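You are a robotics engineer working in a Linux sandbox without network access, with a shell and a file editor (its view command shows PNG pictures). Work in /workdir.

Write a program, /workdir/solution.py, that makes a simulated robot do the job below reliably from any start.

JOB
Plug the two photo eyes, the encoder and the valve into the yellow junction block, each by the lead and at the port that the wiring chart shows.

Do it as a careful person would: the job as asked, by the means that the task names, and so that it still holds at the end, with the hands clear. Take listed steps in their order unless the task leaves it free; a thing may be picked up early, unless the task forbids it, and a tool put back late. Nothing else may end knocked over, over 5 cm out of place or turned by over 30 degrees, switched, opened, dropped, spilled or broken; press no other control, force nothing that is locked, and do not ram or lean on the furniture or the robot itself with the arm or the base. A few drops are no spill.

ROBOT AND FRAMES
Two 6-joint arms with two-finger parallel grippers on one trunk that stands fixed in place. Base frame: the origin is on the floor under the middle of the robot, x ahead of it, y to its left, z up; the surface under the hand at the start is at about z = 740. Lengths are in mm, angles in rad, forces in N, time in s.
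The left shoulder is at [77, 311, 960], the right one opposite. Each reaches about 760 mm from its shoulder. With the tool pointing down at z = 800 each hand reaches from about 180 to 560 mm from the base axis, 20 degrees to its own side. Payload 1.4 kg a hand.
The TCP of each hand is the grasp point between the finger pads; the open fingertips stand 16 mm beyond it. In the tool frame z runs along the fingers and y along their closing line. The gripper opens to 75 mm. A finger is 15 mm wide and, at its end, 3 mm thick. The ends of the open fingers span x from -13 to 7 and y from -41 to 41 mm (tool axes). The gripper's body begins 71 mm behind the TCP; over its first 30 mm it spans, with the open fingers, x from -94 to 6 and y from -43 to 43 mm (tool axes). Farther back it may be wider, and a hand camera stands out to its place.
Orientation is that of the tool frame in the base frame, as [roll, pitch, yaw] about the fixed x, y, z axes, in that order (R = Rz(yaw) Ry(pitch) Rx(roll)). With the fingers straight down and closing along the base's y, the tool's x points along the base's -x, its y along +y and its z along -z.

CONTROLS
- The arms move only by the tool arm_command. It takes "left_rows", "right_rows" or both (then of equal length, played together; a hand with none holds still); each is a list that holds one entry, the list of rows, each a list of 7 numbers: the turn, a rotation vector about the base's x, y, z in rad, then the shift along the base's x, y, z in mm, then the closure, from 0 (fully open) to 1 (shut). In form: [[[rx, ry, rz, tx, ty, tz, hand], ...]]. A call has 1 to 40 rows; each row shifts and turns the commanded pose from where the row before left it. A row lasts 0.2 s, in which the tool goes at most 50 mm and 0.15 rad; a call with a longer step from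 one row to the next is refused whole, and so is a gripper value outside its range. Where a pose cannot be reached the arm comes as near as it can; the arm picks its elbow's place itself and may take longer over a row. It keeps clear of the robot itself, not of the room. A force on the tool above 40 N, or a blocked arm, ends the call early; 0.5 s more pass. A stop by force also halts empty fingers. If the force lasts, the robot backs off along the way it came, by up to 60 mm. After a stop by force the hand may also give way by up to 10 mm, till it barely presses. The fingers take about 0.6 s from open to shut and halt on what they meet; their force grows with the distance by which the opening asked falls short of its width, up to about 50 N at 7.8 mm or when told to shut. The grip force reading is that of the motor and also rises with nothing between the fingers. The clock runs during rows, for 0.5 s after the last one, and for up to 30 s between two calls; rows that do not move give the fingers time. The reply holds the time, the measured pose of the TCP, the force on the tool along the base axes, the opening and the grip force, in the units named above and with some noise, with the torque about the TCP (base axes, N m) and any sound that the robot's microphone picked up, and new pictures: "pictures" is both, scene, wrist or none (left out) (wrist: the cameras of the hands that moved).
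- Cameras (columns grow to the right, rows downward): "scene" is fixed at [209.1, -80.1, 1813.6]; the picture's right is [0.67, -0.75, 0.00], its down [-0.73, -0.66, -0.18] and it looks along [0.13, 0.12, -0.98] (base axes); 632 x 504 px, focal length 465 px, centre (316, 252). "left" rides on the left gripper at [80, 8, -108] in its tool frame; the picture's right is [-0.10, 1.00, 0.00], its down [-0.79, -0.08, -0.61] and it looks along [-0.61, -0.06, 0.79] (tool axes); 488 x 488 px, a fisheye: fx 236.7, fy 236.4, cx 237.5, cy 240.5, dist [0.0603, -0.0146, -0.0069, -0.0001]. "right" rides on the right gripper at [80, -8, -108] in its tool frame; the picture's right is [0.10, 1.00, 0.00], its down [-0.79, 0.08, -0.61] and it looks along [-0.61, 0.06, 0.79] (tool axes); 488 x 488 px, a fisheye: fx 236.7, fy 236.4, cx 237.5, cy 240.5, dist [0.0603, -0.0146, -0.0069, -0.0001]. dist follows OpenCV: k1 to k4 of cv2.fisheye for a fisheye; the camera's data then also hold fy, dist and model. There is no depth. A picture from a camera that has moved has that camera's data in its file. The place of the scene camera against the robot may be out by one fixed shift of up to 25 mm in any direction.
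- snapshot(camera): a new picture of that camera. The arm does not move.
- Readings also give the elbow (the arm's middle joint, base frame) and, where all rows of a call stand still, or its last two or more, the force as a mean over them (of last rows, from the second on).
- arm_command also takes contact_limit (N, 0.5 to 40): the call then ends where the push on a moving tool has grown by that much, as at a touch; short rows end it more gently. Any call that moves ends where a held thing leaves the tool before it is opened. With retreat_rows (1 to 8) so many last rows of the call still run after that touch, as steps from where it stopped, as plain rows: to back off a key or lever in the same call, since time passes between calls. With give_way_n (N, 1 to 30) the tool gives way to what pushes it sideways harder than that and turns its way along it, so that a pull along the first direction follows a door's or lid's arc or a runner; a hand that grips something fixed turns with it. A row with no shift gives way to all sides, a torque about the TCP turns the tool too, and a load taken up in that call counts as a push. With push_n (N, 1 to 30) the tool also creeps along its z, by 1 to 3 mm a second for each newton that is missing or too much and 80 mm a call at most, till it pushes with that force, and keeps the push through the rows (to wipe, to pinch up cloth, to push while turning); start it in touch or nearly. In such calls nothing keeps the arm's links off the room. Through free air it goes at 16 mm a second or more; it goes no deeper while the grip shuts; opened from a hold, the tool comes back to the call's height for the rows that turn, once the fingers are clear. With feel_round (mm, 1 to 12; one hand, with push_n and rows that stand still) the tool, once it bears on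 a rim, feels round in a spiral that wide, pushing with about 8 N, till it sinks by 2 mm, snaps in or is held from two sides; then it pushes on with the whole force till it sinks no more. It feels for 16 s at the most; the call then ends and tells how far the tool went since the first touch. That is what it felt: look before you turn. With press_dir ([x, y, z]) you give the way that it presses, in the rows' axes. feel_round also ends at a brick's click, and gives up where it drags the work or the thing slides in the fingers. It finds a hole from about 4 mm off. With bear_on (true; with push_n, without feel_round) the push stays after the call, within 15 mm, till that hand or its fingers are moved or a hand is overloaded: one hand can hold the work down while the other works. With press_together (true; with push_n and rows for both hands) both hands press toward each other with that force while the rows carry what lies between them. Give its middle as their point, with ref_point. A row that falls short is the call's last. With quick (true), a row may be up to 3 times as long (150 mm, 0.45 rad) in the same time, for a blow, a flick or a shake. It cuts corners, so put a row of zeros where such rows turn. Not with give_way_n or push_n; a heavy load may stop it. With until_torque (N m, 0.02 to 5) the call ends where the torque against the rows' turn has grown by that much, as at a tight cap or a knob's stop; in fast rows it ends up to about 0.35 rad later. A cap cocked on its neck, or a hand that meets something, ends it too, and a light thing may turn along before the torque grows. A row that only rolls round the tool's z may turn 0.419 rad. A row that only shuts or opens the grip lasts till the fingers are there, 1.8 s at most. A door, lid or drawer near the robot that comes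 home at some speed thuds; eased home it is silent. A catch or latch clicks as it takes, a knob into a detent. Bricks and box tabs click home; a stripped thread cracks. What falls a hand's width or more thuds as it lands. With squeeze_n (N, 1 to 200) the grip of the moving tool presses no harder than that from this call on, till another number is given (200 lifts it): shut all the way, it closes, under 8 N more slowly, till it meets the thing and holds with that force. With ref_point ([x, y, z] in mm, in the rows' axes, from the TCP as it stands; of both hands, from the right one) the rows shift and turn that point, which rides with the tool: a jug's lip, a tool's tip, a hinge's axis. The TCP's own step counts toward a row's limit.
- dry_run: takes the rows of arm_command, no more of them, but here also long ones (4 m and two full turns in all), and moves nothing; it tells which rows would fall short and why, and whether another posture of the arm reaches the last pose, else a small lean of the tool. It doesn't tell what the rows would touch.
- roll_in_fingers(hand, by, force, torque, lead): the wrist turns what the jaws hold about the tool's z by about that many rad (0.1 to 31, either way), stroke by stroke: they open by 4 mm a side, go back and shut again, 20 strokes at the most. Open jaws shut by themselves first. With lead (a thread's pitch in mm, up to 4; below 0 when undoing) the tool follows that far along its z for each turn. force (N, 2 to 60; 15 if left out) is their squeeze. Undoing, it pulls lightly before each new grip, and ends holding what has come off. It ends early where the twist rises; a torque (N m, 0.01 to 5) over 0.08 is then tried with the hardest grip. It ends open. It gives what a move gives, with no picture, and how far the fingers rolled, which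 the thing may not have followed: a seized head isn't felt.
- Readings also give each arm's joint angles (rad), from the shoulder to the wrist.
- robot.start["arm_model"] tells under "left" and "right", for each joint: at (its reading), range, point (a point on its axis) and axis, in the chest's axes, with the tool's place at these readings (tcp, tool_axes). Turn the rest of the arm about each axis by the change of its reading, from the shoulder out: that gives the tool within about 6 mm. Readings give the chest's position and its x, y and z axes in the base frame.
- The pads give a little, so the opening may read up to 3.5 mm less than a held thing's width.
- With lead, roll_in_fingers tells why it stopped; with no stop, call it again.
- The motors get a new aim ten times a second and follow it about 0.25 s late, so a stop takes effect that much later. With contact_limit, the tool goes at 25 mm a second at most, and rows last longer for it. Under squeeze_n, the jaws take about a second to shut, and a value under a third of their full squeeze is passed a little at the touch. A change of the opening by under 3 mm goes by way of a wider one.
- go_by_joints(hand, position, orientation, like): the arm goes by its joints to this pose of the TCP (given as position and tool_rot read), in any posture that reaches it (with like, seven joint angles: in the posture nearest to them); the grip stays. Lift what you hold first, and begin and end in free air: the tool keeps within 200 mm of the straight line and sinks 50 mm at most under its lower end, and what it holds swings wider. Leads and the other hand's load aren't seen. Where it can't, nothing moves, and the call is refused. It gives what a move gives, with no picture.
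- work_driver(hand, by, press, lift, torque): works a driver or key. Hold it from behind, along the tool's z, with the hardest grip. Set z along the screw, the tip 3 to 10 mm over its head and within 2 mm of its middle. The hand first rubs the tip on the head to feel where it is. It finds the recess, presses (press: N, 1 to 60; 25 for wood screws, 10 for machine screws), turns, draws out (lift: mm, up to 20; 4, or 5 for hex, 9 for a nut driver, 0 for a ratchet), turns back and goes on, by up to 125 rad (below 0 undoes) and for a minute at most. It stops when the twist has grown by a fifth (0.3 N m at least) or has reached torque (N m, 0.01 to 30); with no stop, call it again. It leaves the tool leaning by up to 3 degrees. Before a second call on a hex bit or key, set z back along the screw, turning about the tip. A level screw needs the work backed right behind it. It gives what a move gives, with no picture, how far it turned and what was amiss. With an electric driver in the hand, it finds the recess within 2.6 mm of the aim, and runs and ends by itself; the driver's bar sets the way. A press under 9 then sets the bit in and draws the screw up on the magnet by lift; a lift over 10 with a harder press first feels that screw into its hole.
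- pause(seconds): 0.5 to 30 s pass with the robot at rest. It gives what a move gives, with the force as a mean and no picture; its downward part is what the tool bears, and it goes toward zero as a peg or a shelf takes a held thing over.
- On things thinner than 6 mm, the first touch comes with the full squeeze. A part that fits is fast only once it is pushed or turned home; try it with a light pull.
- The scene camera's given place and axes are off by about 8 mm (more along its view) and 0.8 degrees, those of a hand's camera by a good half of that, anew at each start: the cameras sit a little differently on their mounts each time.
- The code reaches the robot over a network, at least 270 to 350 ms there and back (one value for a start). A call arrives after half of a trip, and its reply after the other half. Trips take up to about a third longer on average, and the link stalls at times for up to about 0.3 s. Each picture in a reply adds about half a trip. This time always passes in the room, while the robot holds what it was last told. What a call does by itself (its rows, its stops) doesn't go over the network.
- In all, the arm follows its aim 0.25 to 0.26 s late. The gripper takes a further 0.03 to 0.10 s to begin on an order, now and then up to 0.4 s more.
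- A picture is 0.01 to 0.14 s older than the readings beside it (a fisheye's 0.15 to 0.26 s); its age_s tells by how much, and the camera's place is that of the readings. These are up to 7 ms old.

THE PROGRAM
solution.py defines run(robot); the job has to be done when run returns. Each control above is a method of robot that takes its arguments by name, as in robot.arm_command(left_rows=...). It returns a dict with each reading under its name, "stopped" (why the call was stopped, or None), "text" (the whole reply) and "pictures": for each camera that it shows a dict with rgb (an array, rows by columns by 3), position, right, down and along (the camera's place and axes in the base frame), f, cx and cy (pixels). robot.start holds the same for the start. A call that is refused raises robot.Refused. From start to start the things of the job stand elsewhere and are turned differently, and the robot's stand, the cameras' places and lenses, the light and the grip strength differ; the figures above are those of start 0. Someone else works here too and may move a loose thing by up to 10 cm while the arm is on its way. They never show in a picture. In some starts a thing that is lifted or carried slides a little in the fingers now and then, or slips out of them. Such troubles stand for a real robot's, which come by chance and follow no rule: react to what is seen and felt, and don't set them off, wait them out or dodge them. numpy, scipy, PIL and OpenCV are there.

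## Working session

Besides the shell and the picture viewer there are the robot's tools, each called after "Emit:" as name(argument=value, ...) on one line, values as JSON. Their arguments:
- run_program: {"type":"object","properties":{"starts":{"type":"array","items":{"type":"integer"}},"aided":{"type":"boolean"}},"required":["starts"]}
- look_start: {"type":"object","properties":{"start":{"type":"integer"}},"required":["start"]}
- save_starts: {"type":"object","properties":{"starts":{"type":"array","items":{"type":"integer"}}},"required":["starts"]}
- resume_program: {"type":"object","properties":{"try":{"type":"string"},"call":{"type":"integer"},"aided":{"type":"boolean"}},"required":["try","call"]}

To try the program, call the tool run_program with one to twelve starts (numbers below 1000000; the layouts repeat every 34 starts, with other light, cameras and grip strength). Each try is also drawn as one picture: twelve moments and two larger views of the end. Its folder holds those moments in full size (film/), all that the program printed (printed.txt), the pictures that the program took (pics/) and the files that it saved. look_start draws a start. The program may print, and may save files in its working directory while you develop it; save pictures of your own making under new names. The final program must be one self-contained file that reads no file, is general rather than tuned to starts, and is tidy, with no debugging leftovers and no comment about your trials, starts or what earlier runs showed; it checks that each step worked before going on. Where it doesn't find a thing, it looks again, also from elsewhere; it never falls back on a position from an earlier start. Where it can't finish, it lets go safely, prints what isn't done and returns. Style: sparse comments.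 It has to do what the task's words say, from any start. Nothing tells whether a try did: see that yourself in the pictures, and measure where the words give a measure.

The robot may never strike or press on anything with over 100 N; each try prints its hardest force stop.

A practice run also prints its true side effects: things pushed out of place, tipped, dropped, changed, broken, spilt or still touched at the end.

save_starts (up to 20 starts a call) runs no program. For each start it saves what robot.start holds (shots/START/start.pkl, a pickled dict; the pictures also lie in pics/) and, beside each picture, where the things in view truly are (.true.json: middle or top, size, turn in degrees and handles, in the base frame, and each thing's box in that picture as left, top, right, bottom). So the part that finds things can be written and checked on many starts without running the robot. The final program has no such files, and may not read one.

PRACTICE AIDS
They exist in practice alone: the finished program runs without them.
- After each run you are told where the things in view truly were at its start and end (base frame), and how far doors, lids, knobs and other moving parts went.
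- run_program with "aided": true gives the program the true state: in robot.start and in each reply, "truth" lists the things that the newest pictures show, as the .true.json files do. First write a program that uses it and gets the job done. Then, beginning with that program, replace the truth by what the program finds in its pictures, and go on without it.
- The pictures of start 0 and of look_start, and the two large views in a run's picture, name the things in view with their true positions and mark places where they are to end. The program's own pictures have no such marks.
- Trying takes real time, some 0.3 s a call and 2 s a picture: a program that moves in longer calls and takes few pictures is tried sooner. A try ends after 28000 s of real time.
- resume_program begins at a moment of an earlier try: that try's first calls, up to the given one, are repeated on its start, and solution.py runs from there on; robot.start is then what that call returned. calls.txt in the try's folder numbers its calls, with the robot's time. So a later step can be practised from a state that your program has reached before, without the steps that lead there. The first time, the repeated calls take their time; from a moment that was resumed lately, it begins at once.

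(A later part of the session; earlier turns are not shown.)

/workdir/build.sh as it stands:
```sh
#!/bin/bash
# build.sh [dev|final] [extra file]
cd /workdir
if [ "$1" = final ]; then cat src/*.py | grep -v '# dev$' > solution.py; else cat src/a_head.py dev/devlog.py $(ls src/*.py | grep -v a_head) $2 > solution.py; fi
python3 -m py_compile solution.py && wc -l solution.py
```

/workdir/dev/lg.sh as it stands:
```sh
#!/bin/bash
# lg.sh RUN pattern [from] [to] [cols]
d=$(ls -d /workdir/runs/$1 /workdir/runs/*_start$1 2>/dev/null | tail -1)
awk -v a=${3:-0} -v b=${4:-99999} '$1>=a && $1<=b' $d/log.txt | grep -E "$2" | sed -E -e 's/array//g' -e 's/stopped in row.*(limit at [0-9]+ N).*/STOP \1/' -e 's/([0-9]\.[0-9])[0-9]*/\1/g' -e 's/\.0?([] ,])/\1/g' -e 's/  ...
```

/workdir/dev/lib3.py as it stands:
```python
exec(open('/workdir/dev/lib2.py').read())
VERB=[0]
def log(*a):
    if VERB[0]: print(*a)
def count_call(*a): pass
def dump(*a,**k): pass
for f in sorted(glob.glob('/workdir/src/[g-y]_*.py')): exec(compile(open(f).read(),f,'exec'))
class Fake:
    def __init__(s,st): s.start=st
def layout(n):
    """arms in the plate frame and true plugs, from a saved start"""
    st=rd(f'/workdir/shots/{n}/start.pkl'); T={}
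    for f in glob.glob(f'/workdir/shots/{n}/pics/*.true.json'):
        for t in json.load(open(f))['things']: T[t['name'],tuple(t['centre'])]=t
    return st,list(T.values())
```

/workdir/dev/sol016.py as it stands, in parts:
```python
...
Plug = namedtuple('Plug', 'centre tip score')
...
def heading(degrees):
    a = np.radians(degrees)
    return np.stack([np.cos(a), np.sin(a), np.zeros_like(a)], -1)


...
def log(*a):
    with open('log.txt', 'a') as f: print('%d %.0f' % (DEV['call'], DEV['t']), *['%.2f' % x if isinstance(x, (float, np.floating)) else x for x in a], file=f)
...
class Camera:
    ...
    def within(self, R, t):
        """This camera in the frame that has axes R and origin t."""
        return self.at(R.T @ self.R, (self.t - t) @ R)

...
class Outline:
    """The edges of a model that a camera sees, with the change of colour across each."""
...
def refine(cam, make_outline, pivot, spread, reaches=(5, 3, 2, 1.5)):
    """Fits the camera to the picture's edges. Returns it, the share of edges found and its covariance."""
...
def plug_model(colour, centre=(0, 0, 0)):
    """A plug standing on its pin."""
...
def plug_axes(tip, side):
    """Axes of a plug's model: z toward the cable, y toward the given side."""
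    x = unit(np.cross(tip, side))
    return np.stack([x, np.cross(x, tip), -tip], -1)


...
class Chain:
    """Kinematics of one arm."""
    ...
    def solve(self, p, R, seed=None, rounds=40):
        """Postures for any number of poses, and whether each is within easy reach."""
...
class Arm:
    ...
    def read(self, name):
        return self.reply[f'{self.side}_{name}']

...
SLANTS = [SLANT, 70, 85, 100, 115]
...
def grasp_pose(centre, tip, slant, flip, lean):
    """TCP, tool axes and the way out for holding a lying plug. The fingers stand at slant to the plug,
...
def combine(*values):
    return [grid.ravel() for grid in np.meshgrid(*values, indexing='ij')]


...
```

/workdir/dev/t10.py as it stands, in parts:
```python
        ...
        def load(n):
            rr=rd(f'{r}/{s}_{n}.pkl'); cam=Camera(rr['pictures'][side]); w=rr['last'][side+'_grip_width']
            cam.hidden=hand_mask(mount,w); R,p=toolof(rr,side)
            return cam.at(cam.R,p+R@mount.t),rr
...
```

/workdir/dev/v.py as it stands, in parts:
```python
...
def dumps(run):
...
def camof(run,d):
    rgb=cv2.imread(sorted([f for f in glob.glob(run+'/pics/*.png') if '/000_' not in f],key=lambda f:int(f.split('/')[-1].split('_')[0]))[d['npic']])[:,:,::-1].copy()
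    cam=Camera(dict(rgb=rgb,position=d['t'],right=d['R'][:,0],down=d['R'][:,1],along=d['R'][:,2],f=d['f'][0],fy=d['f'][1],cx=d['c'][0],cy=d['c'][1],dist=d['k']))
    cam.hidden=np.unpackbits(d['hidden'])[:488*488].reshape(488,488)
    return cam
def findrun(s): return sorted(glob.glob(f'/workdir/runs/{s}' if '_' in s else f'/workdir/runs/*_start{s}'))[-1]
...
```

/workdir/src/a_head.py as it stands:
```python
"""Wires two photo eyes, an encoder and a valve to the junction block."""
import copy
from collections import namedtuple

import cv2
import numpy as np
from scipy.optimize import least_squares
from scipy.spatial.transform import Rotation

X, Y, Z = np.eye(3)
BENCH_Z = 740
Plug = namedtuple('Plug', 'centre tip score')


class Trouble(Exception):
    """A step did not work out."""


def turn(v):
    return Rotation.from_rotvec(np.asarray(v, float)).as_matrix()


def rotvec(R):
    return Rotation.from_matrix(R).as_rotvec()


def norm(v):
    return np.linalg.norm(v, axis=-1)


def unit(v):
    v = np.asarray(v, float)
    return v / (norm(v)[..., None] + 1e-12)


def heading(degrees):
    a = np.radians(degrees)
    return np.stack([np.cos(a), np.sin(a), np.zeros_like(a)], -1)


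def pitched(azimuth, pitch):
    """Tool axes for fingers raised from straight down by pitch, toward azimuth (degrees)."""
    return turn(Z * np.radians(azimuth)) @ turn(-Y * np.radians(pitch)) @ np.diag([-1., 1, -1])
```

View /workdir/view/a.png

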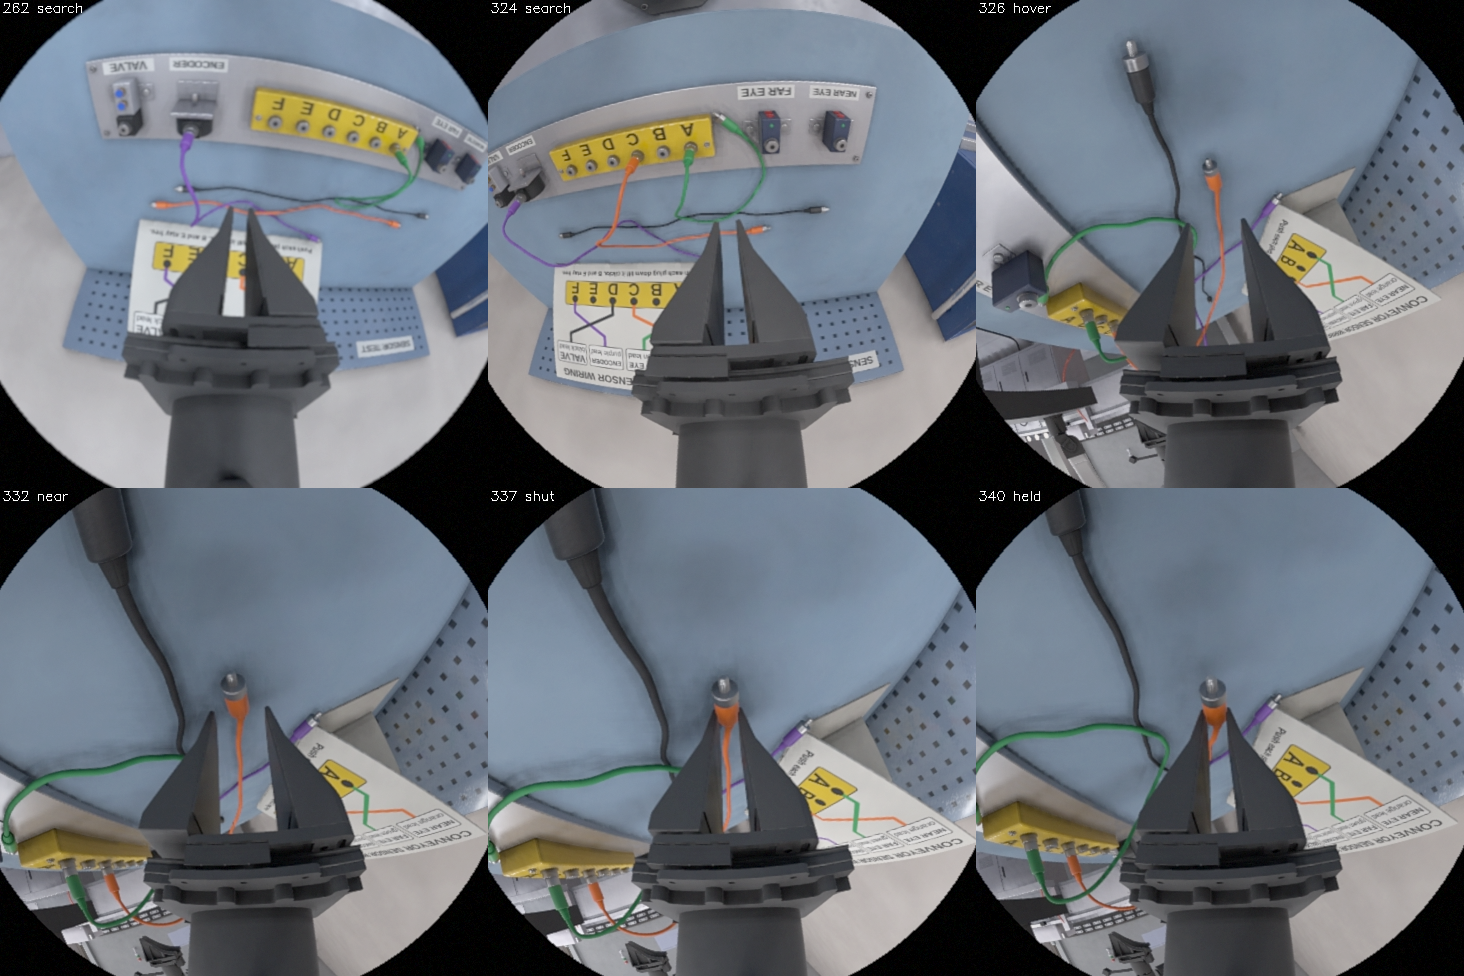

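```bash
cd /workdir && python3 - <<'E'
import sys
sys.argv=['x']
exec(open('/workdir/dev/v.py').read())
run=findrun('016_start63'); D=dumps(run); last=None
for d in D:
    if 190<d['call']<240 and d['truth']:
        g=[(t['centre'],t['tilt']) for t in d['truth'] if t['name']=='green plug']
        if g!=last and g: print(d['call'],d['side'],g); last=g
rows=[]
for n in range(34):
    if n==21: continue
    st,T=layout(n)
    P={}
    for t in T:
        if t['name'].endswith('plug'): P.setdefault(t['name'][:3],[]).append(t['centre'])
    s=''
    for c in ('gre','pur','ora','bla'):
        v=sorted({(round(p[1]),round(p[0])) for p in P.get(c,[])},reverse=True)
        s+=c[0]+' '+' '.join('%d,%d'%(x,y) for y,x in v)+' | '
    print(n,s)
E
```

```text
195 left [([500.0, 200.0, 807.0], 1), ([501.0, 95.0, 795.0], 2)]
197 left [([502.0, 198.0, 808.0], 7), ([501.0, 94.0, 795.0], 3)]
199 left [([477.0, 146.0, 755.0], 90), ([501.0, 94.0, 795.0], 3)]
0 g 556,206 543,-313 | p 695,353 662,-165 | o 644,232 628,-282 | b 630,314 611,-203 | 
1 g 547,232 543,-288 | p 664,203 748,-310 | o 632,290 644,-229 | b 590,326 578,-194 | 
2 g 569,122 548,-394 | p 654,127 677,-392 | o 621,344 631,-176 | b 582,275 566,-243 | 
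3 g 532,190 589,-323 | p 677,261 684,-258 | o 643,377 650,-143 | b 585,304 535,-205 | 
4 g 588,89 669,-416 | p 736,100 749,-420 | o 619,289 703,-220 | b 703,204 630,-310 | 
5 g 593,216 607,-303 | p 725,265 762,-253 | o 619,281 692,-227 | b 682,366 634,-151 | 
6 g 592,156 681,-351 | p 729,50 709,-469 | o 691,260 692,-259 | b 663,122 614,-386 | 
7 g 612,179 566,-339 | p 693,164 645,-353 | o 637,290 639,-229 | b 583,330 513,-156 | 
8 g 542,261 534,-258 | p 673,237 707,-281 | o 633,156 673,-360 | b 573,262 585,-257 | 
9 g 599,237 620,-282 | p 596,335 705,-166 | o 661,250 666,-267 | b 644,320 640,-198 | 
10 g 538,231 529,-289 | p 603,355 653,-152 | o 678,357 606,-156 | b 572,277 583,-242 | 
11 g 506,223 486,-296 | p 633,24 627,-496 | o 578,304 586,-215 | b 614,180 544,-323 | 
12 g 437,202 440,-317 | p 566,200 633,-311 | o 486,305 529,-213 | b 472,135 527,-382 | 
13 g 447,226 437,-294 | p 558,170 649,-342 | o 526,309 512,-211 | b 491,239 496,-280 | 
14 g 510,158 488,-361 | p 642,212 581,-304 | o 554,303 525,-208 | b 518,110 583,-405 | 
15 g 543,178 591,-332 | p 702,362 649,-155 | o 636,282 623,-237 | b 551,288 588,-227 | 
16 g 586,264 592,-255 | p 770,338 727,-180 | o 601,342 680,-170 | b 663,231 642,-287 | 
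17 g 532,247 543,-273 | p 664,123 559,-385 | o 600,348 633,-172 | b 572,218 598,-300 | 
18 g 593,348 543,-169 | p 655,155 741,-357 | o 630,351 648,-168 | b 598,205 556,-312 | 
19 g 606,214 584,-305 | p 705,227 761,-290 | o 672,331 631,-183 | b 646,229 699,-288 | 
20 g 543,316 538,-204 | p 661,120 696,-399 | o 597,355 625,-164 | b 572,227 611,-291 | 
22 g 596,254 610,-265 | p 726,335 749,-178 | o 788,212 680,-293 | b 638,333 632,-187 | 
23 g 533,249 547,-270 | p 778,281 668,-222 | o 557,366 627,-146 | b 587,288 597,-228 | 
24 g 554,272 553,-247 | p 682,191 686,-329 | o 659,340 606,-156 | b 587,268 631,-251 | 
25 g 592,248 546,-252 | p 668,187 579,-325 | o 530,378 630,-126 | b 589,342 582,-178 | 
26 g 544,283 531,-236 | p 659,196 743,-315 | o 567,348 567,-171 | b 597,273 591,-247 | 
27 g 535,244 559,-275 | p 666,153 628,-365 | o 530,347 631,-164 | b 664,326 561,-183 | 
28 g 457,296 434,-219 | p 590,84 568,-435 | o 534,169 521,-350 | b 441,220 473,-293 | 
29 g 587,286 600,-233 | p 754,142 646,-361 | o 693,238 709,-279 | b 651,297 658,-222 | 
30 g 541,159 553,-360 | p 611,72 578,-437 | o 570,248 637,-253 | b 638,235 622,-279 | 
31 g 593,275 605,-244 | p 720,226 702,-293 | o 641,400 673,-116 | b 633,268 645,-248 | 
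32 g 548,230 534,-289 | p 659,139 552,-367 | o 623,272 648,-229 | b 583,202 648,-300 | 
33 g 580,263 595,-256 | p 743,300 719,-219 | o 628,439 683,-78 | b 627,361 613,-158 | 
```

```bash
cd /workdir && cat > dev/t23.py <<'E'
exec(open('/workdir/dev/lib3.py').read())
for n in range(34):
    if n==21: continue
    st,T=layout(n)
    chains=[Chain(st,s) for s in ('left','right')]
    for c in chains: c.low[2]=.3
    plate=[t for t in T if 'block' in t['name'] or 'plate' in t['name']]
    P={}
    for t in T:
        if t['name'].endswith('plug'): P.setdefault(t['name'][:3],{})[round(t['centre'][1])]=t
    s=''
    for c in ('gre','pur','ora','bla'):
        s+=c[0]
        for y in sorted(P[c],reverse=True):
            t=P[c][y]; a=t['turn_deg'] if 'turn_deg' in t else t['yaw'] if 'yaw' in t else t['turn']
            tip=heading(a+90); tip*=np.sign(tip[1])*(1 if y==max(P[c]) else -1)
            sl,fl,le=combine(SLANTS,[1],np.arange(-60,61,2.5))
            p,R,out=grasp_pose(np.array(t['centre']),tip,sl,fl,le)
            best=99
            for ch in chains:
                ok=ch.solve(p,R)[1]&ch.solve(p+30*out,R)[1]
                if ok.any(): best=min(best,np.abs(le[ok]).min())
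            s+=' %2.0f%s(%4.0f)'%(best,'*' if best>32.5 else ' ',np.degrees(np.arctan2(tip[1],tip[0])))
        s+=' | '
    print('%2d'%n,s)
E
python3 - <<'E'
import json,glob
f=glob.glob('/workdir/shots/0/pics/*scene*.true.json')[0]
print([t for t in json.load(open(f))['things']][:2])
E
OMP_NUM_THREADS=1 python3 dev/t23.py
```

```text
[{'name': 'orange lead', 'centre': [632.0, -25.0, 744.0], 'corners': [[629.0, -260.0, 747.0], [629.0, -260.0, 747.0], [641.0, 209.0, 747.0], [641.0, 209.0, 747.0]], 'top_z': 748.0, 'box': [337, 127, 481, 254]}, {'name': 'orange plug', 'centre': [644.0, 232.0, 747.0], 'size': [14.0, 14.0, 50.0], 'yaw': 173.0, 'tilt': 90, 'foot_top_z': [739.0, 755.0], 'box': [324, 113, 338, 128]}]
 0 g  0 (  89)  0 ( -92) | p 22 (  86) 18 ( -93) | o 12 (  83) 10 ( -91) | b  8 (  85)  5 ( -90) | 
 1 g  0 (  89)  0 ( -91) | p 15 (  99) 38*( -80) | o 10 (  91) 12 ( -88) | b  0 (  88)  0 ( -92) | 
 2 g  0 (  96)  0 ( -89) | p 18 (  92) 20 ( -87) | o  8 (  91) 10 ( -89) | b  0 (  83)  0 ( -97) | 
 3 g  0 (  92)  0 ( -86) | p 20 (  90) 22 ( -89) | o 12 (  90) 15 ( -89) | b  0 (  93)  0 (-107) | 
 4 g  2 (  97) 20 ( -97) | p 40*(  91) 40*( -88) | o  5 (  97) 25 ( -66) | b 28 (  82)  8 ( -97) | 
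 5 g  0 (  91)  5 ( -89) | p 30 (  94) 42*( -86) | o  0 ( 117) 22 ( -88) | b 20 (  86) 10 ( -96) | 
 6 g  0 (  98) 20 ( -83) | p 42*(  87) 32 ( -92) | o 22 (  90) 22 ( -89) | b 18 (  96)  0 ( -80) | 
 7 g  5 (  67)  0 ( -93) | p 25 (  84) 12 ( -95) | o 10 (  91) 12 ( -89) | b  0 (  95)  0 (-112) | 
 8 g  0 (  89)  0 ( -91) | p 18 (  90) 25 ( -79) | o 10 (  94) 18 ( -81) | b  0 (  91)  0 ( -89) | 
 9 g  2 (  91)  8 ( -88) | p  2 (  94) 28 ( -86) | o 15 (  91) 18 ( -91) | b 12 (  92) 12 ( -89) | 
10 g  0 (  88)  0 ( -91) | p  2 (  89) 15 ( -97) | o 20 (  87)  2 ( -97) | b  0 (  90)  0 ( -89) | 
11 g  0 (  87)  0 ( -93) | p 18 (  89) 10 ( -90) | o  0 (  88)  0 ( -92) | b  8 (  69)  0 ( -92) | 
12 g  0 (  90)  0 ( -90) | p  0 (  96) 10 ( -94) | o  0 (  94)  0 ( -85) | b  0 (  95)  0 ( -84) | 
13 g  0 (  88)  0 ( -92) | p  0 ( 100) 10 ( -80) | o  0 (  88)  0 ( -91) | b  0 (  89)  0 ( -90) | 
14 g  0 (  88)  0 ( -93) | p 12 (  83)  0 ( -96) | o  0 (  91)  0 (-118) | b  0 (  94)  0 ( -87) | 
15 g  0 (  78)  2 ( -97) | p 25 (  84) 15 ( -95) | o 10 (  88)  8 ( -91) | b  0 (  89)  0 ( -98) | 
16 g  0 (  89)  2 ( -90) | p 42*(  85) 32 ( -94) | o  2 (  98) 22 ( -81) | b 15 (  92) 12 ( -90) | 
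17 g  0 (  90)  0 ( -89) | p 22 (  81)  0 (-100) | o  2 (  93) 10 ( -89) | b  0 (  93)  2 ( -85) | 
18 g  0 (  84)  0 ( -96) | p 15 (  99) 35*( -80) | o 10 (  92) 15 ( -88) | b  5 (  85)  0 ( -95) | 
19 g  5 (  87)  0 ( -93) | p 25 (  96) 40*( -83) | o 18 (  99)  8 ( -99) | b 12 (  94) 25 ( -89) | 
20 g  0 (  89)  0 ( -91) | p 18 (  93) 25 ( -86) | o  2 (  93) 10 ( -87) | b  0 (  93)  5 ( -86) | 
22 g  2 (  91)  5 ( -89) | p 32 (  88) 38*( -92) | o 50*(  75) 18 (-100) | b 10 (  89) 10 ( -91) | 
23 g  0 (  91)  0 ( -89) | p 45*(  84) 15 (-101) | o  0 (  94) 12 ( -82) | b  0 (  90)  2 ( -83) | 
24 g  0 (  89)  0 ( -91) | p 20 (  91) 22 ( -89) | o 15 (  94)  0 (-111) | b  0 (  95) 10 ( -85) | 
25 g  0 (  63)  0 ( -92) | p 20 (  80)  0 (-101) | o  0 (  99) 15 ( -72) | b  0 (  91)  0 ( -96) | 
26 g  0 (  88)  0 ( -92) | p 15 (  99) 35*( -80) | o  0 (  90)  0 ( -90) | b  2 (  88)  0 ( -91) | 
27 g  0 (  93)  0 ( -87) | p 20 (  85) 10 ( -94) | o  0 (  99) 12 ( -76) | b 15 (  78)  0 ( -98) | 
28 g  0 (  93)  0 (-101) | p  5 (  87)  0 ( -92) | o  0 (  88)  0 ( -91) | b  0 ( 103)  0 ( -98) | 
29 g  0 (  91)  2 ( -89) | p 45*(  80) 12 (-103) | o 25 (  81) 28 ( -93) | b 15 (  89) 15 ( -90) | 
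30 g  0 (  86)  0 ( -89) | p 15 (  73)  0 ( -97) | o  0 (  76) 10 ( -78) | b 12 (  87)  5 ( -99) | 
31 g  2 (  90)  5 ( -89) | p 30 (  88) 25 ( -92) | o 12 (  92) 22 ( -88) | b 10 (  82) 12 ( -89) | 
32 g  0 (  90)  0 ( -92) | p 20 (  79)  0 (-101) | o  2 (  72) 12 ( -96) | b  0 (  74) 12 ( -83) | 
33 g  0 (  91)  2 ( -89) | p 35*(  87) 30 ( -92) | o 12 (  96) 28 ( -84) | b  8 (  87)  5 ( -92) | 
```

```bash
cd /workdir && dev/lg.sh 016_start0 '###|plan' 0 9999 100 | tail -22; dev/lg.sh 016_start0 'align|push' 440 500 150
```

```text
200 ### purple F the fingers missed the purple plug
204 plan 57.9 left [115 -1 -25 29] [115 155 60 0]
227 plan 25.5 left [100 1 0 3.7] [115 165.1 75 -10]
273 ### purple F in
276 plan 15.9 right [85 1 10 11] [140 -329.6 -90 0]
334 ### orange C in
337 plan 23 left [100 1 -20 22.5] [115 267 75 0]
384 ### orange near eye in
419 ### black D in
422 plan 13.5 right [85 1 0 2.3] [95 -302 -90 0]
424 ### black valve the black plug is not where it seemed
428 plan 114.7 left [115 -1 -10 14] [140 37.2 -45 20]
431 plan 97 right [85 -1 -35 68.5] [95 -212.8 -105 0]
434 ### black valve the black plug is not where it seemed
438 plan 114.4 left [115 -1 -10 16.6] [140 39.5 -45 20]
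441 plan 104 right [85 -1 -35 71.7] [115 -205.7 -105 0]
444 ### black valve the black plug is not where it seemed
448 plan 115.2 left [115 -1 -10 18.2] [140 39.6 -45 20]
451 plan 106 right [70 -1 -40 85.5] [95 -201.1 -105 0]
454 plan 19.7 right [115 1 5 9] [95 -317.9 -90 0]
547 ### black valve the black plug does not go into valve
564 ### black valve the right arm stopped: STOP limit at 42 N
485 align [1.1 3.5 63.4] [0 0 -1] T 
487 align [-0.2 -0.3 16.4] [-0 0 -1] T [469 -296 833] 1
489 align [0.1 -1.3 7.7] [-0 -0 -1] T [469 -297 824] 1
491 align [0.6 0.1 3.6] [0 -0 -1] T [470 -296 819] 1
495 push [6.5 1.2 26.1] [0 -0 -1] [3.1 0.2 -3.7] [2.8 -0.6 6.1] T [475 -295 818] 1
498 align [6.5 0.5 7.2] [0 -0 -1] T [472 -295 823] 0
500 align [-1.2 0.4 5.1] [0 -0 -1] T [466 -295 821] 1
```

```bash
cd /workdir && dev/lg.sh 016_start0 'push|shut' 455 560 150;  OMP_NUM_THREADS=1 python3 dev/v.py 016_start0 3 1 422:- 424:hover 428:search 491:- 495:- 562:-; cat > /tmp/q.py <<'E'
import sys
sys.argv=['x']
exec(open('/workdir/dev/v.py').read())
run=findrun('016_start0'); D=dumps(run)
for d in D:
    if d['tag']=='reg' and 488<=d['call']<=500: print(d['call'], d['q'].round(3), d['pose'][0].round(1), d['pose'][1][:,2])
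E
python3 /tmp/q.py
```

```text
466 shut [1.5 1 1.7] -1.6 [-0.6 0.2 0.5] 11.8 [-2.6 -0.5 3.1]
479 shut [6.2 -5.5 3.3] 0.7 [1.3 2.2 1.3] 12.3 [-1.5 -0.4 9.5]
495 push [6.5 1.2 26.1] [0 -0 -1] [3.1 0.2 -3.7] [2.8 -0.6 6.1] T [475 -295 818] 1
506 push [4.8 0.8 26.9] [0 0 -1] [5.3 0.1 -3.6] [0 0.5 8.7] T [473 -296 819] 2
517 push [7.9 0.7 24.8] [0 0 -1] [3.3 0.2 -5.8] [2.4 0.2 6.2] T [476 -296 817] 1
532 push [1.4 0.7 27.7] [0 -0 -1] [3.4 -0.2 -3.3] [-7.4 -0.8 16] T [469 -295 819] 1
545 push [10.5 1.2 22.9] [0 0 -1] [2.7 0 -5.7] [1.1 -0.6 7] T [479 -295 815] 0
489 [ 0.01  0.3   2.61 -0.78  1.56  0.02] [  16.1 -297.1   72.5] [ 0.81  0.   -0.58]
491 [ 0.01  0.33  2.61 -0.82  1.57  0.02] [  16.9 -295.8   67.5] [ 0.81  0.   -0.58]
495 [ 0.02  0.36  2.62 -0.88  1.58  0.02] [  20.1 -295.5   63.7] [ 0.83 -0.   -0.56]
498 [ 0.02  0.32  2.61 -0.84  1.58  0.02] [  19.7 -296.1   71.6] [ 0.83 -0.01 -0.56]
500 [ 0.01  0.31  2.62 -0.81  1.57  0.02] [  12.6 -297.1   69.6] [ 0.81 -0.   -0.58]
```

View /workdir/view/a.png

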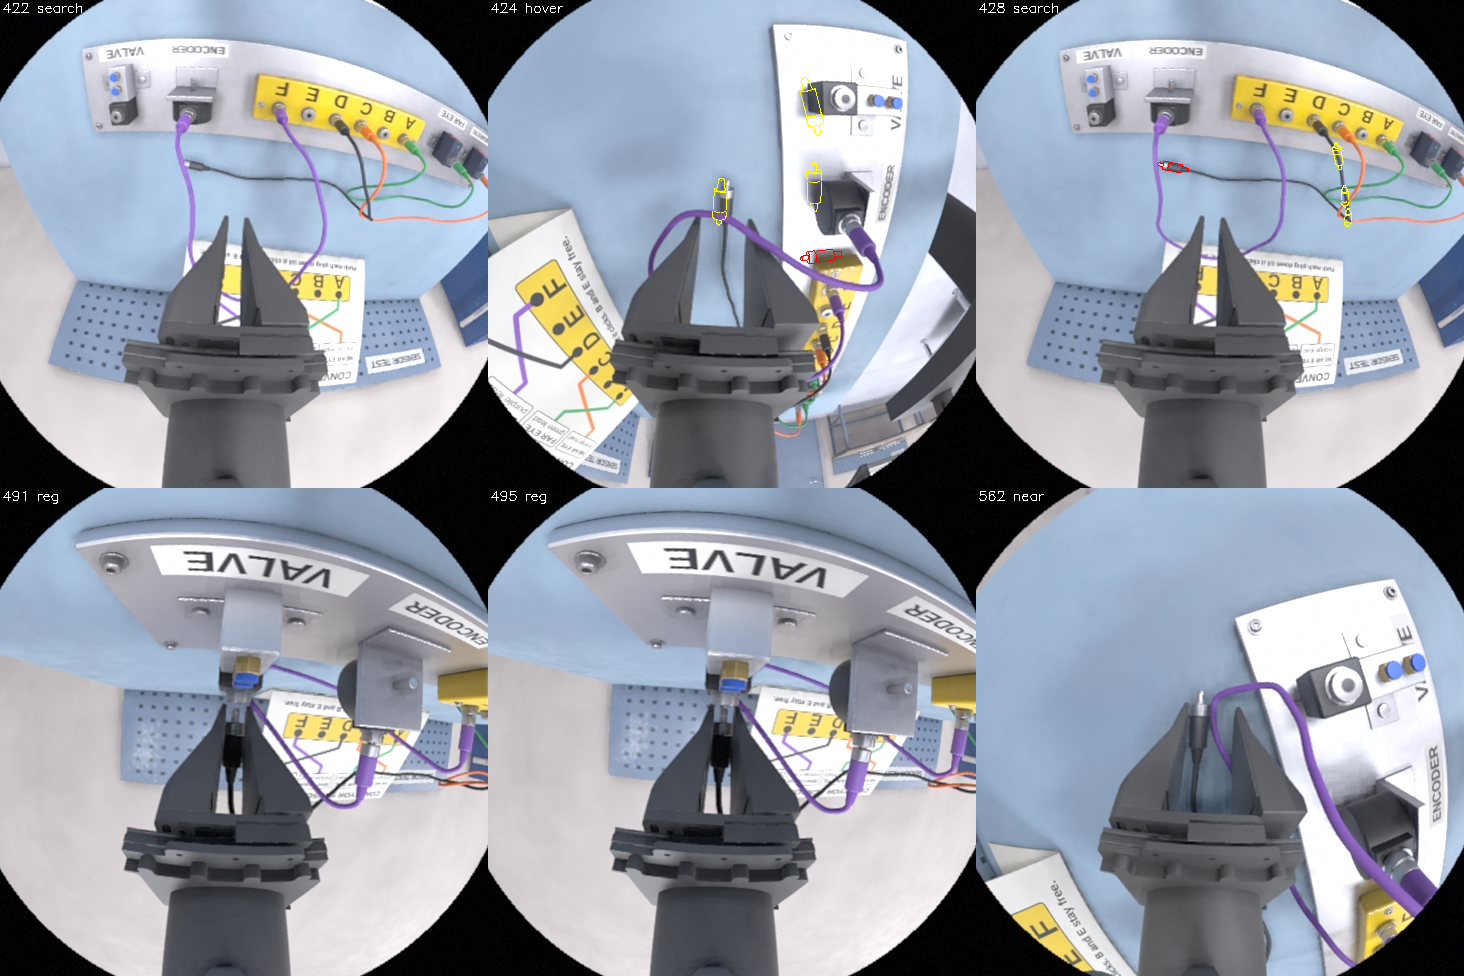

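```bash
cd /workdir
cat dev/t17.py; cat > dev/t24.py <<'E'
import sys
sys.argv=['x']
exec(open('/workdir/dev/v.py').read())
np.set_printoptions(precision=1,suppress=True,linewidth=200)
def free_fit(cam,colour,guess,spread):
    axes, solids = plug_axes(guess.tip, Y), plug_model(colour)
    seen = cam.within(axes, guess.centre)
    seen, share, C = refine(seen, lambda c: Outline(c, solids), np.zeros(3), spread, (2, 1.5,1.5))
    axes = cam.R @ seen.R.T
    return Plug(cam.t - axes @ seen.t, -axes[:, 2], share),np.sqrt(np.diag(C))
for r,plate in (('016_start0',(440,0,0)),('016_start63',None),('016_start46',None)):
    run=findrun(r); D=dumps(run); n=0;lastc=-99
    for a,b in zip(D,D[1:]):
        if a['tag']=='held' and b['tag']=='reg' and a['call']==b['call'] and a['call']>lastc+14 and (r!='016_start46' or a['call']<110):
            cam=camof(run,a); g=Plug(*a['plugs'][0]); col=a['colour']; lastc=a['call']
            f,sd=free_fit(cam,col,g,np.array([6,1.5,4,.04,.2,.001]))
            Rt=b['R']@a['eye'][0].T; pt=b['t']-Rt@a['eye'][1]
            c0=pt+Rt@g.centre; c1=pt+Rt@f.centre
            T=[t for t in a['truth'] if t['name']==col+' plug' and t['tilt']<45]
            T=sorted(T,key=lambda t:-t['centre'][2])[:1]
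            print(r[4:],a['call'],col,c0,'dx %.1f'%(c1-c0)[0],'tilt %.1f -> %.1f'%(np.degrees((Rt@g.tip)[0]),np.degrees((Rt@f.tip)[0])),'%.2f %.2f'%(g.score,f.score),sd[0].round(1),np.degrees(sd[4]).round(1),[(t['centre'],t['tilt']) for t in T])
E
OMP_NUM_THREADS=1 python3 dev/t24.py
```

```text
exec(open('/workdir/dev/v.py').read())
run=findrun('0'); D=[d for d in dumps(run) if d['tag']=='held' and (d['call']<75 or 212<d['call']<260)]
ims=[]
for d in D[::2]:
    cam=camof(run,d); g=Plug(*d['prior']); axes=plug_axes(g.tip,Y); solids=plug_model('green'); line='%d '%d['call']
    for sp in ([4,1.5,4,.04,.005,.001],[4,1.5,4,.04,.1,.001]):
        sp=np.array(sp); seen=cam.within(axes,g.centre); seen=search(seen,Outline(seen,solids),np.zeros(3),np.array([1,1.5,4,.04,.005,.001]))
        seen,share,cov=refine(seen,lambda c:Outline(c,solids),np.zeros(3),sp,(2,1.5,1.5)); A=cam.R@seen.R.T; c=cam.t-A@seen.t
        n=np.cross(g.tip,Y); line+=' n=%.1f tilt=%.1f sh=%.2f sd=%.2f|'%(c@n,np.degrees(-A[:,2]@n),share,cov[0,0]**.5)
    print(line,'prior %.1f'%(g.centre@n))
    if d['call'] in (32,40,220,222,224,226,34,36): d['plugs']=[(c,-A[:,2],1)]; ims+=[draw(run,d,(205,150,285,270),4),draw(run,d,(205,150,285,270),4,True)]
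wr('a',tile(ims[:8],4))
start0 34 green [  9.  200.7 116.7] dx 1.4 tilt 0.4 -> -0.2 0.75 0.77 1.0 1.8 [([451.0, 201.0, 855.0], 1)]
start0 49 green [  7.3 201.   81.6] dx -0.1 tilt -0.0 -> -1.3 0.76 0.77 1.1 2.2 [([449.0, 201.0, 820.0], 3)]
start0 82 green [ 14.   93.3 104. ] dx 1.8 tilt 0.1 -> 0.0 0.68 0.68 1.1 2.0 [([456.0, 93.0, 843.0], 1)]
start0 131 purple [  19.9 -200.4  137.3] dx 1.0 tilt 0.8 -> -0.1 0.82 0.84 1.1 2.0 [([461.0, -200.0, 876.0], 1)]
start0 146 purple [  19.6 -200.2   87. ] dx 1.8 tilt -0.3 -> -0.3 0.73 0.76 1.4 2.5 [([461.0, -200.0, 825.0], 2)]
start0 258 purple [ 11.9 -93.9 101.3] dx 1.5 tilt 1.1 -> -2.5 0.73 0.80 1.2 2.1 [([455.0, -94.0, 840.0], 2)]
start0 307 orange [ 10.   15.5 105.1] dx 1.4 tilt 2.1 -> 2.0 0.81 0.83 1.2 2.2 [([453.0, 16.0, 844.0], 2)]
start0 322 orange [ 9.1 18.2 70. ] dx 1.1 tilt -0.3 -> -1.9 0.83 0.84 1.1 1.8 [([451.0, 18.0, 809.0], 1)]
start0 368 orange [  7.9 292.6 105.4] dx -0.8 tilt 2.1 -> -0.8 0.85 0.86 1.0 2.5 [([449.0, 292.0, 843.0], 7)]
start0 404 black [ 12.3 -17.2 107.9] dx 0.6 tilt 2.1 -> 2.9 0.69 0.70 0.9 1.8 [([455.0, -17.0, 847.0], 2)]
start0 485 black [  26.3 -291.4  141. ] dx 3.3 tilt 2.9 -> 4.6 0.65 0.75 1.2 1.7 [([469.0, -293.0, 880.0], 2)]
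start0 500 black [  22.5 -294.3   82.7] dx 3.9 tilt 0.3 -> 2.3 0.63 0.72 1.8 2.7 [([466.0, -295.0, 821.0], 1)]
start0 517 black [  34.4 -294.2   78.4] dx 3.7 tilt 1.2 -> 2.9 0.61 0.72 1.6 2.5 [([476.0, -296.0, 817.0], 1)]
start0 532 black [  27.8 -294.2   81.4] dx 2.8 tilt 2.9 -> 3.5 0.58 0.69 1.3 1.8 [([469.0, -295.0, 819.0], 1)]
start63 34 green [ 10.3 202.  117.6] dx -1.0 tilt 1.1 -> 0.9 0.78 0.78 1.1 1.9 [([501.0, 202.0, 856.0], 1)]
start63 100 green [ 12.5  91.  107.4] dx 3.8 tilt 0.8 -> 0.5 0.61 0.70 1.2 2.4 [([506.0, 91.0, 846.0], 2)]
start63 115 green [ 8.3 95.5 69.8] dx 2.1 tilt -0.5 -> -1.3 0.71 0.73 1.0 1.8 [([500.0, 200.0, 807.0], 1)]
start63 163 purple [  18.5 -203.2  138.2] dx 3.2 tilt 1.2 -> 0.3 0.69 0.79 1.0 1.9 [([511.0, -203.0, 877.0], 1)]
start63 178 purple [  18.5 -200.8   99.5] dx 2.0 tilt -0.1 -> -1.6 0.67 0.76 1.1 2.1 [([510.0, -201.0, 838.0], 2)]
start63 293 orange [  9.3  17.2 105.1] dx 3.7 tilt 3.1 -> 2.7 0.71 0.80 1.2 2.7 [([502.0, 17.0, 843.0], 3)]
start63 308 orange [ 8.6 17.3 69.9] dx 2.5 tilt -0.3 -> 2.1 0.74 0.77 1.0 1.9 [([501.0, 17.0, 808.0], 1)]
start46 34 green [  6.3 202.6 120.9] dx 0.7 tilt 1.1 -> 0.3 0.76 0.75 1.0 1.8 [([348.0, 153.0, 860.0], 1)]
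start46 49 green [  8.3 199.3  82.3] dx 1.0 tilt -0.0 -> 1.7 0.74 0.73 1.2 2.7 [([350.0, 150.0, 821.0], 1)]
start46 65 green [ 15.  200.2  86.4] dx -0.3 tilt 1.0 -> -7.6 0.57 0.69 1.3 1.6 [([355.0, 150.0, 824.0], 10)]
start46 81 green [  9.  200.   86.6] dx -0.3 tilt 1.2 -> -0.0 0.48 0.47 1.3 3.4 [([348.0, 150.0, 826.0], 18)]
start46 97 green [ 16.1 200.5  86.4] dx 2.8 tilt 0.0 -> -4.9 0.53 0.57 1.7 2.5 [([355.0, 150.0, 823.0], 19)]
```

```bash
cd /workdir && cat > dev/x_f.py <<'E'
def run(robot):
    def show(tag, r):
        print(tag, r['left_position'], r['left_tool_rot'], r['left_force'], r['left_wrist_torque'], r['left_grip_width'], r['left_joint angles'], (r['stopped'] or '')[:20])
    show('start', robot.start)
    robot.snapshot(camera='scene')
    robot.snapshot(camera='left')
    for k in range(6):
        show(k, robot.arm_command(left_rows=[[[0, 0, 0, 0, 0, 3, 1 - 17 / 75]]]))
E
./build.sh dev dev/x_f.py
```

```text
1226 solution.py
```

Emit:
resume_program(try="runs/016_start63", call=347)

```text
start 63: the program ran to its end; ended at 766 s after 8 calls; force stops 4, the hardest at 44 N; side effects: test green lead is still touched; picture: runs/019_start63/film.png
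truly, at the start (base frame, mm): orange lead middle [693.0, -21.0, 745.0]; orange plug middle [693.0, 238.0, 747.0], turned 171.0 degrees; orange plug middle [709.0, -279.0, 746.0], turned -3.0 degrees; green lead middle [593.0, 27.0, 743.0]; green plug middle [587.0, 286.0, 747.0], turned -179.0 degrees; green plug middle [600.0, -233.0, 747.0], turned -179.0 degrees; purple lead middle [705.0, -111.0, 743.0]; purple plug middle [754.0, 142.0, 747.0], turned 170.0 degrees; purple plug middle [646.0, -361.0, 747.0], turned -13.0 degrees; black lead middle [655.0, 37.0, 743.0]; black plug middle [651.0, 297.0, 747.0], turned 179.0 degrees; black plug middle [658.0, -222.0, 747.0], turned -180.0 degrees
truly, at the end (base frame, mm): orange lead middle [607.0, -51.0, 754.0]; orange plug middle [690.0, 123.0, 747.0], turned 179.0 degrees; orange plug middle [440.0, -1.0, 761.0], turned 167.0 degrees; green lead middle [639.0, 110.0, 784.0]; green plug middle [501.0, 200.0, 807.0], turned -19.0 degrees; green plug middle [620.0, -27.0, 747.0], turned -61.0 degrees; purple lead middle [685.0, -167.0, 745.0]; purple plug middle [767.0, 65.0, 747.0], turned 168.0 degrees; purple plug middle [511.0, -258.0, 755.0], turned -138.0 degrees; black lead middle [659.0, 37.0, 743.0]; black plug middle [651.0, 297.0, 747.0], turned -180.0 degrees; black plug middle [665.0, -223.0, 747.0], turned 174.0 degrees
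start [595.4, 284.3, 754.1] [2.789, -0.587, 1.855] [-13.5, -4.4, 6.3] [-0.09, 0.1, 0.1] 19.6 [0.284, 1.583, 0.0, 0.321, 1.223, 2.244, -1.115] stopped in row 18 (l
0 [597.9, 286.5, 760.8] [2.768, -0.574, 1.876] [1.7, -1.1, 3.1] [-0.08, 0.04, 0.02] 17.0 [0.278, 1.539, 0.0, 0.382, 1.187, 2.244, -1.11] 
1 [596.4, 287.1, 761.5] [2.775, -0.578, 1.875] [3.2, -2.1, -0.6] [0.0, 0.05, 0.06] 17.0 [0.278, 1.529, 0.0, 0.4, 1.187, 2.243, -1.11] 
2 [595.9, 286.8, 764.6] [2.775, -0.578, 1.875] [-1.7, 0.4, -0.1] [0.03, 0.05, -0.01] 16.4 [0.278, 1.518, 0.0, 0.408, 1.19, 2.243, -1.108] 
3 [597.0, 287.5, 768.1] [2.771, -0.574, 1.878] [-0.7, 1.2, -0.1] [0.01, 0.01, 0.0] 16.4 [0.276, 1.517, 0.0, 0.398, 1.197, 2.243, -1.108] 
4 [595.7, 287.5, 770.8] [2.777, -0.578, 1.874] [-3.2, 0.5, 1.2] [0.05, 0.0, 0.03] 16.4 [0.278, 1.501, 0.0, 0.421, 1.196, 2.243, -1.108] 
5 [596.5, 287.7, 772.6] [2.775, -0.576, 1.876] [0.1, -0.2, 0.1] [0.04, 0.0, 0.01] 16.4 [0.276, 1.501, 0.0, 0.412, 1.203, 2.243, -1.108]
```

```bash
cd /workdir && cat > /tmp/q.py <<'E'
import sys
sys.argv=['x']
exec(open('/workdir/dev/v.py').read())
np.set_printoptions(precision=2,suppress=True,linewidth=200)
for r in ('016_start63','016_start0'):
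    run=findrun(r); D=dumps(run)
    L=open(run+'/log.txt').read().split('\n')
    for l in L:
        if ' down ' in l:
            c=int(l.split()[0]); d=[d for d in D if d['tag']=='near' and d['call']<=c][-1]
            p,R=d['pose']; corner=min((p+R@np.array([-94,s*43,-71]))[2] for s in (1,-1)); rim=(p+R@np.array([-94,0,-71]))
            print(r[4:],c,d['q'],'corner z %.0f'%corner,'rim',rim.round(),l.split('] ')[-1][:40])
E
python3 /tmp/q.py
```

```text
start63 26 [ 0.28  1.34  0.71  1.07  2.17 -1.15] corner z 28 rim [ 96. 163.  35.] 1.87 [-4.3, 1.2, 1.6]
start63 63 [ 0.31  1.22  0.77  0.99  1.47 -1.35] corner z 105 rim [ 79. -79. 112.] 0.55 [-3.7, -2.2, 5.1]
start63 76 [ 0.46  1.25  0.98  0.56  2.12 -1.64] corner z 18 rim [ 72. -55.  32.] 1.53 [-16.1, 4.4, 27.5]
start63 92 [ 0.45  1.35  0.77  0.7   2.23 -1.4 ] corner z 17 rim [100. -66.  35.] 3.13 [-6.1, -1.4, 5.3]
start63 142 [-0.04  1.19  0.88  0.73  1.5  -1.35] corner z 95 rim [ 144. -272.  110.] 0.54 [-4.0, 0.4, 1.9]
start63 155 [ 0.05  1.38  0.7   0.94  2.19 -1.51] corner z 20 rim [ 114. -288.   27.] 2.47 [2.6, 6.3, 6.9]
start63 207 [ 0.37  1.41  0.64  0.26  1.42 -1.5 ] corner z 57 rim [152.   9.  87.] 5.55 [-10.0, 2.7, 17.2]
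start63 227 [ 0.36  1.35  0.83  0.04  1.42 -1.52] corner z 47 rim [149.  12.  80.] 0.58 [-4.1, 2.2, 5.4]
start63 253 [ 0.32  1.38  0.85 -0.07  1.27 -1.63] corner z 38 rim [150.  29.  73.] -0.02 [-8.8, 3.1, 6.0]
start63 272 [ 0.07  1.3   0.72  0.63  1.43 -1.54] corner z 81 rim [ 157. -198.  102.] 2.22 [1.3, 0.5, 5.1]
start63 285 [ 0.11  1.38  0.69  0.96  2.19 -1.46] corner z 20 rim [ 111. -258.   28.] 1.13 [1.9, 9.8, 11.2]
start63 334 [ 0.16  1.21  0.86  0.49  1.26 -1.27] corner z 104 rim [156. 125. 123.] 0.71 [-4.0, 0.9, 1.1]
start63 347 [ 0.27  1.26  0.91  0.91  2.16 -1.25] corner z 23 rim [ 88. 170.  30.] 7.69 [-1.3, -8.1, 24.3]
start0 26 [ 0.44  1.46  0.53  1.26  2.19 -1.04] corner z 22 rim [109.  82.  33.] 0.34 [2.9, -4.5, 5.5]
start0 74 [ 0.54  1.42  0.57  1.25  2.13 -0.94] corner z 29 rim [ 96. -41.  37.] 2.99 [-2.4, -1.3, 4.5]
start0 110 [ 0.2   1.29  0.63  0.78  1.2  -1.29] corner z 117 rim [ 196. -104.  128.] 0.94 [-3.1, -2.0, 2.7]
start0 123 [ 0.32  1.35  0.74  1.18  2.09 -1.18] corner z 27 rim [ 115. -145.   27.] 1.64 [4.0, 6.7, 5.5]
start0 162 [ 0.33  1.21  0.91  0.63  1.59 -1.69] corner z 66 rim [135.  70.  84.] 4.91 [-8.1, 2.6, 9.2]
start0 196 [ 0.45  1.48  0.53  0.75  2.14 -1.58] corner z 18 rim [156.  43.  36.] 6.29 [-6.8, -1.0, 21.3]
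start0 214 [0.23 1.24 0.84 0.56 1.8  1.19] corner z 104 rim [216. 225. 122.] -0.04 [-7.3, 1.5, 5.2]
start0 237 [ 0.29  1.38  0.45  1.29  1.42 -1.02] corner z 110 rim [136.  84. 111.] -0.07 [1.4, -0.9, 22.5]
start0 250 [ 0.52  1.37  0.71  1.1   2.17 -1.27] corner z 21 rim [79. 44. 29.] 3.41 [-3.8, -1.7, 13.7]
start0 286 [ 0.15  1.26  0.7   0.95  1.67 -1.41] corner z 80 rim [ 176. -174.   88.] -0.36 [-5.3, -0.4, 5.2]
start0 299 [ 0.19  1.37  0.69  1.12  2.12 -1.34] corner z 25 rim [ 140. -208.   25.] 1.42 [3.9, 4.9, 4.6]
start0 347 [ 0.26  1.24  0.77  0.82  1.42 -1.49] corner z 94 rim [147.  91. 108.] 2.01 [-5.1, 1.9, 5.5]
start0 360 [ 0.33  1.25  0.96  1.01  2.15 -1.51] corner z 26 rim [ 83. 150.  26.] -1.83 [2.8, -6.0, 11.7]
start0 396 [ 0.08  1.35  0.73  0.87  2.09 -1.88] corner z 32 rim [154. 265.  35.] 3.68 [4.0, -1.1, 1.6]
start0 464 [ 0.15  0.91  1.36  0.57  1.17 -1.2 ] corner z 128 rim [ 119. -145.  131.] -0.34 [-1.2, 0.3, 0.7]
start0 477 [ 0.23  1.19  1.1   0.95  2.15 -1.3 ] corner z 21 rim [  96. -204.   21.] 2.14 [-2.1, 0.8, 6.0]
```

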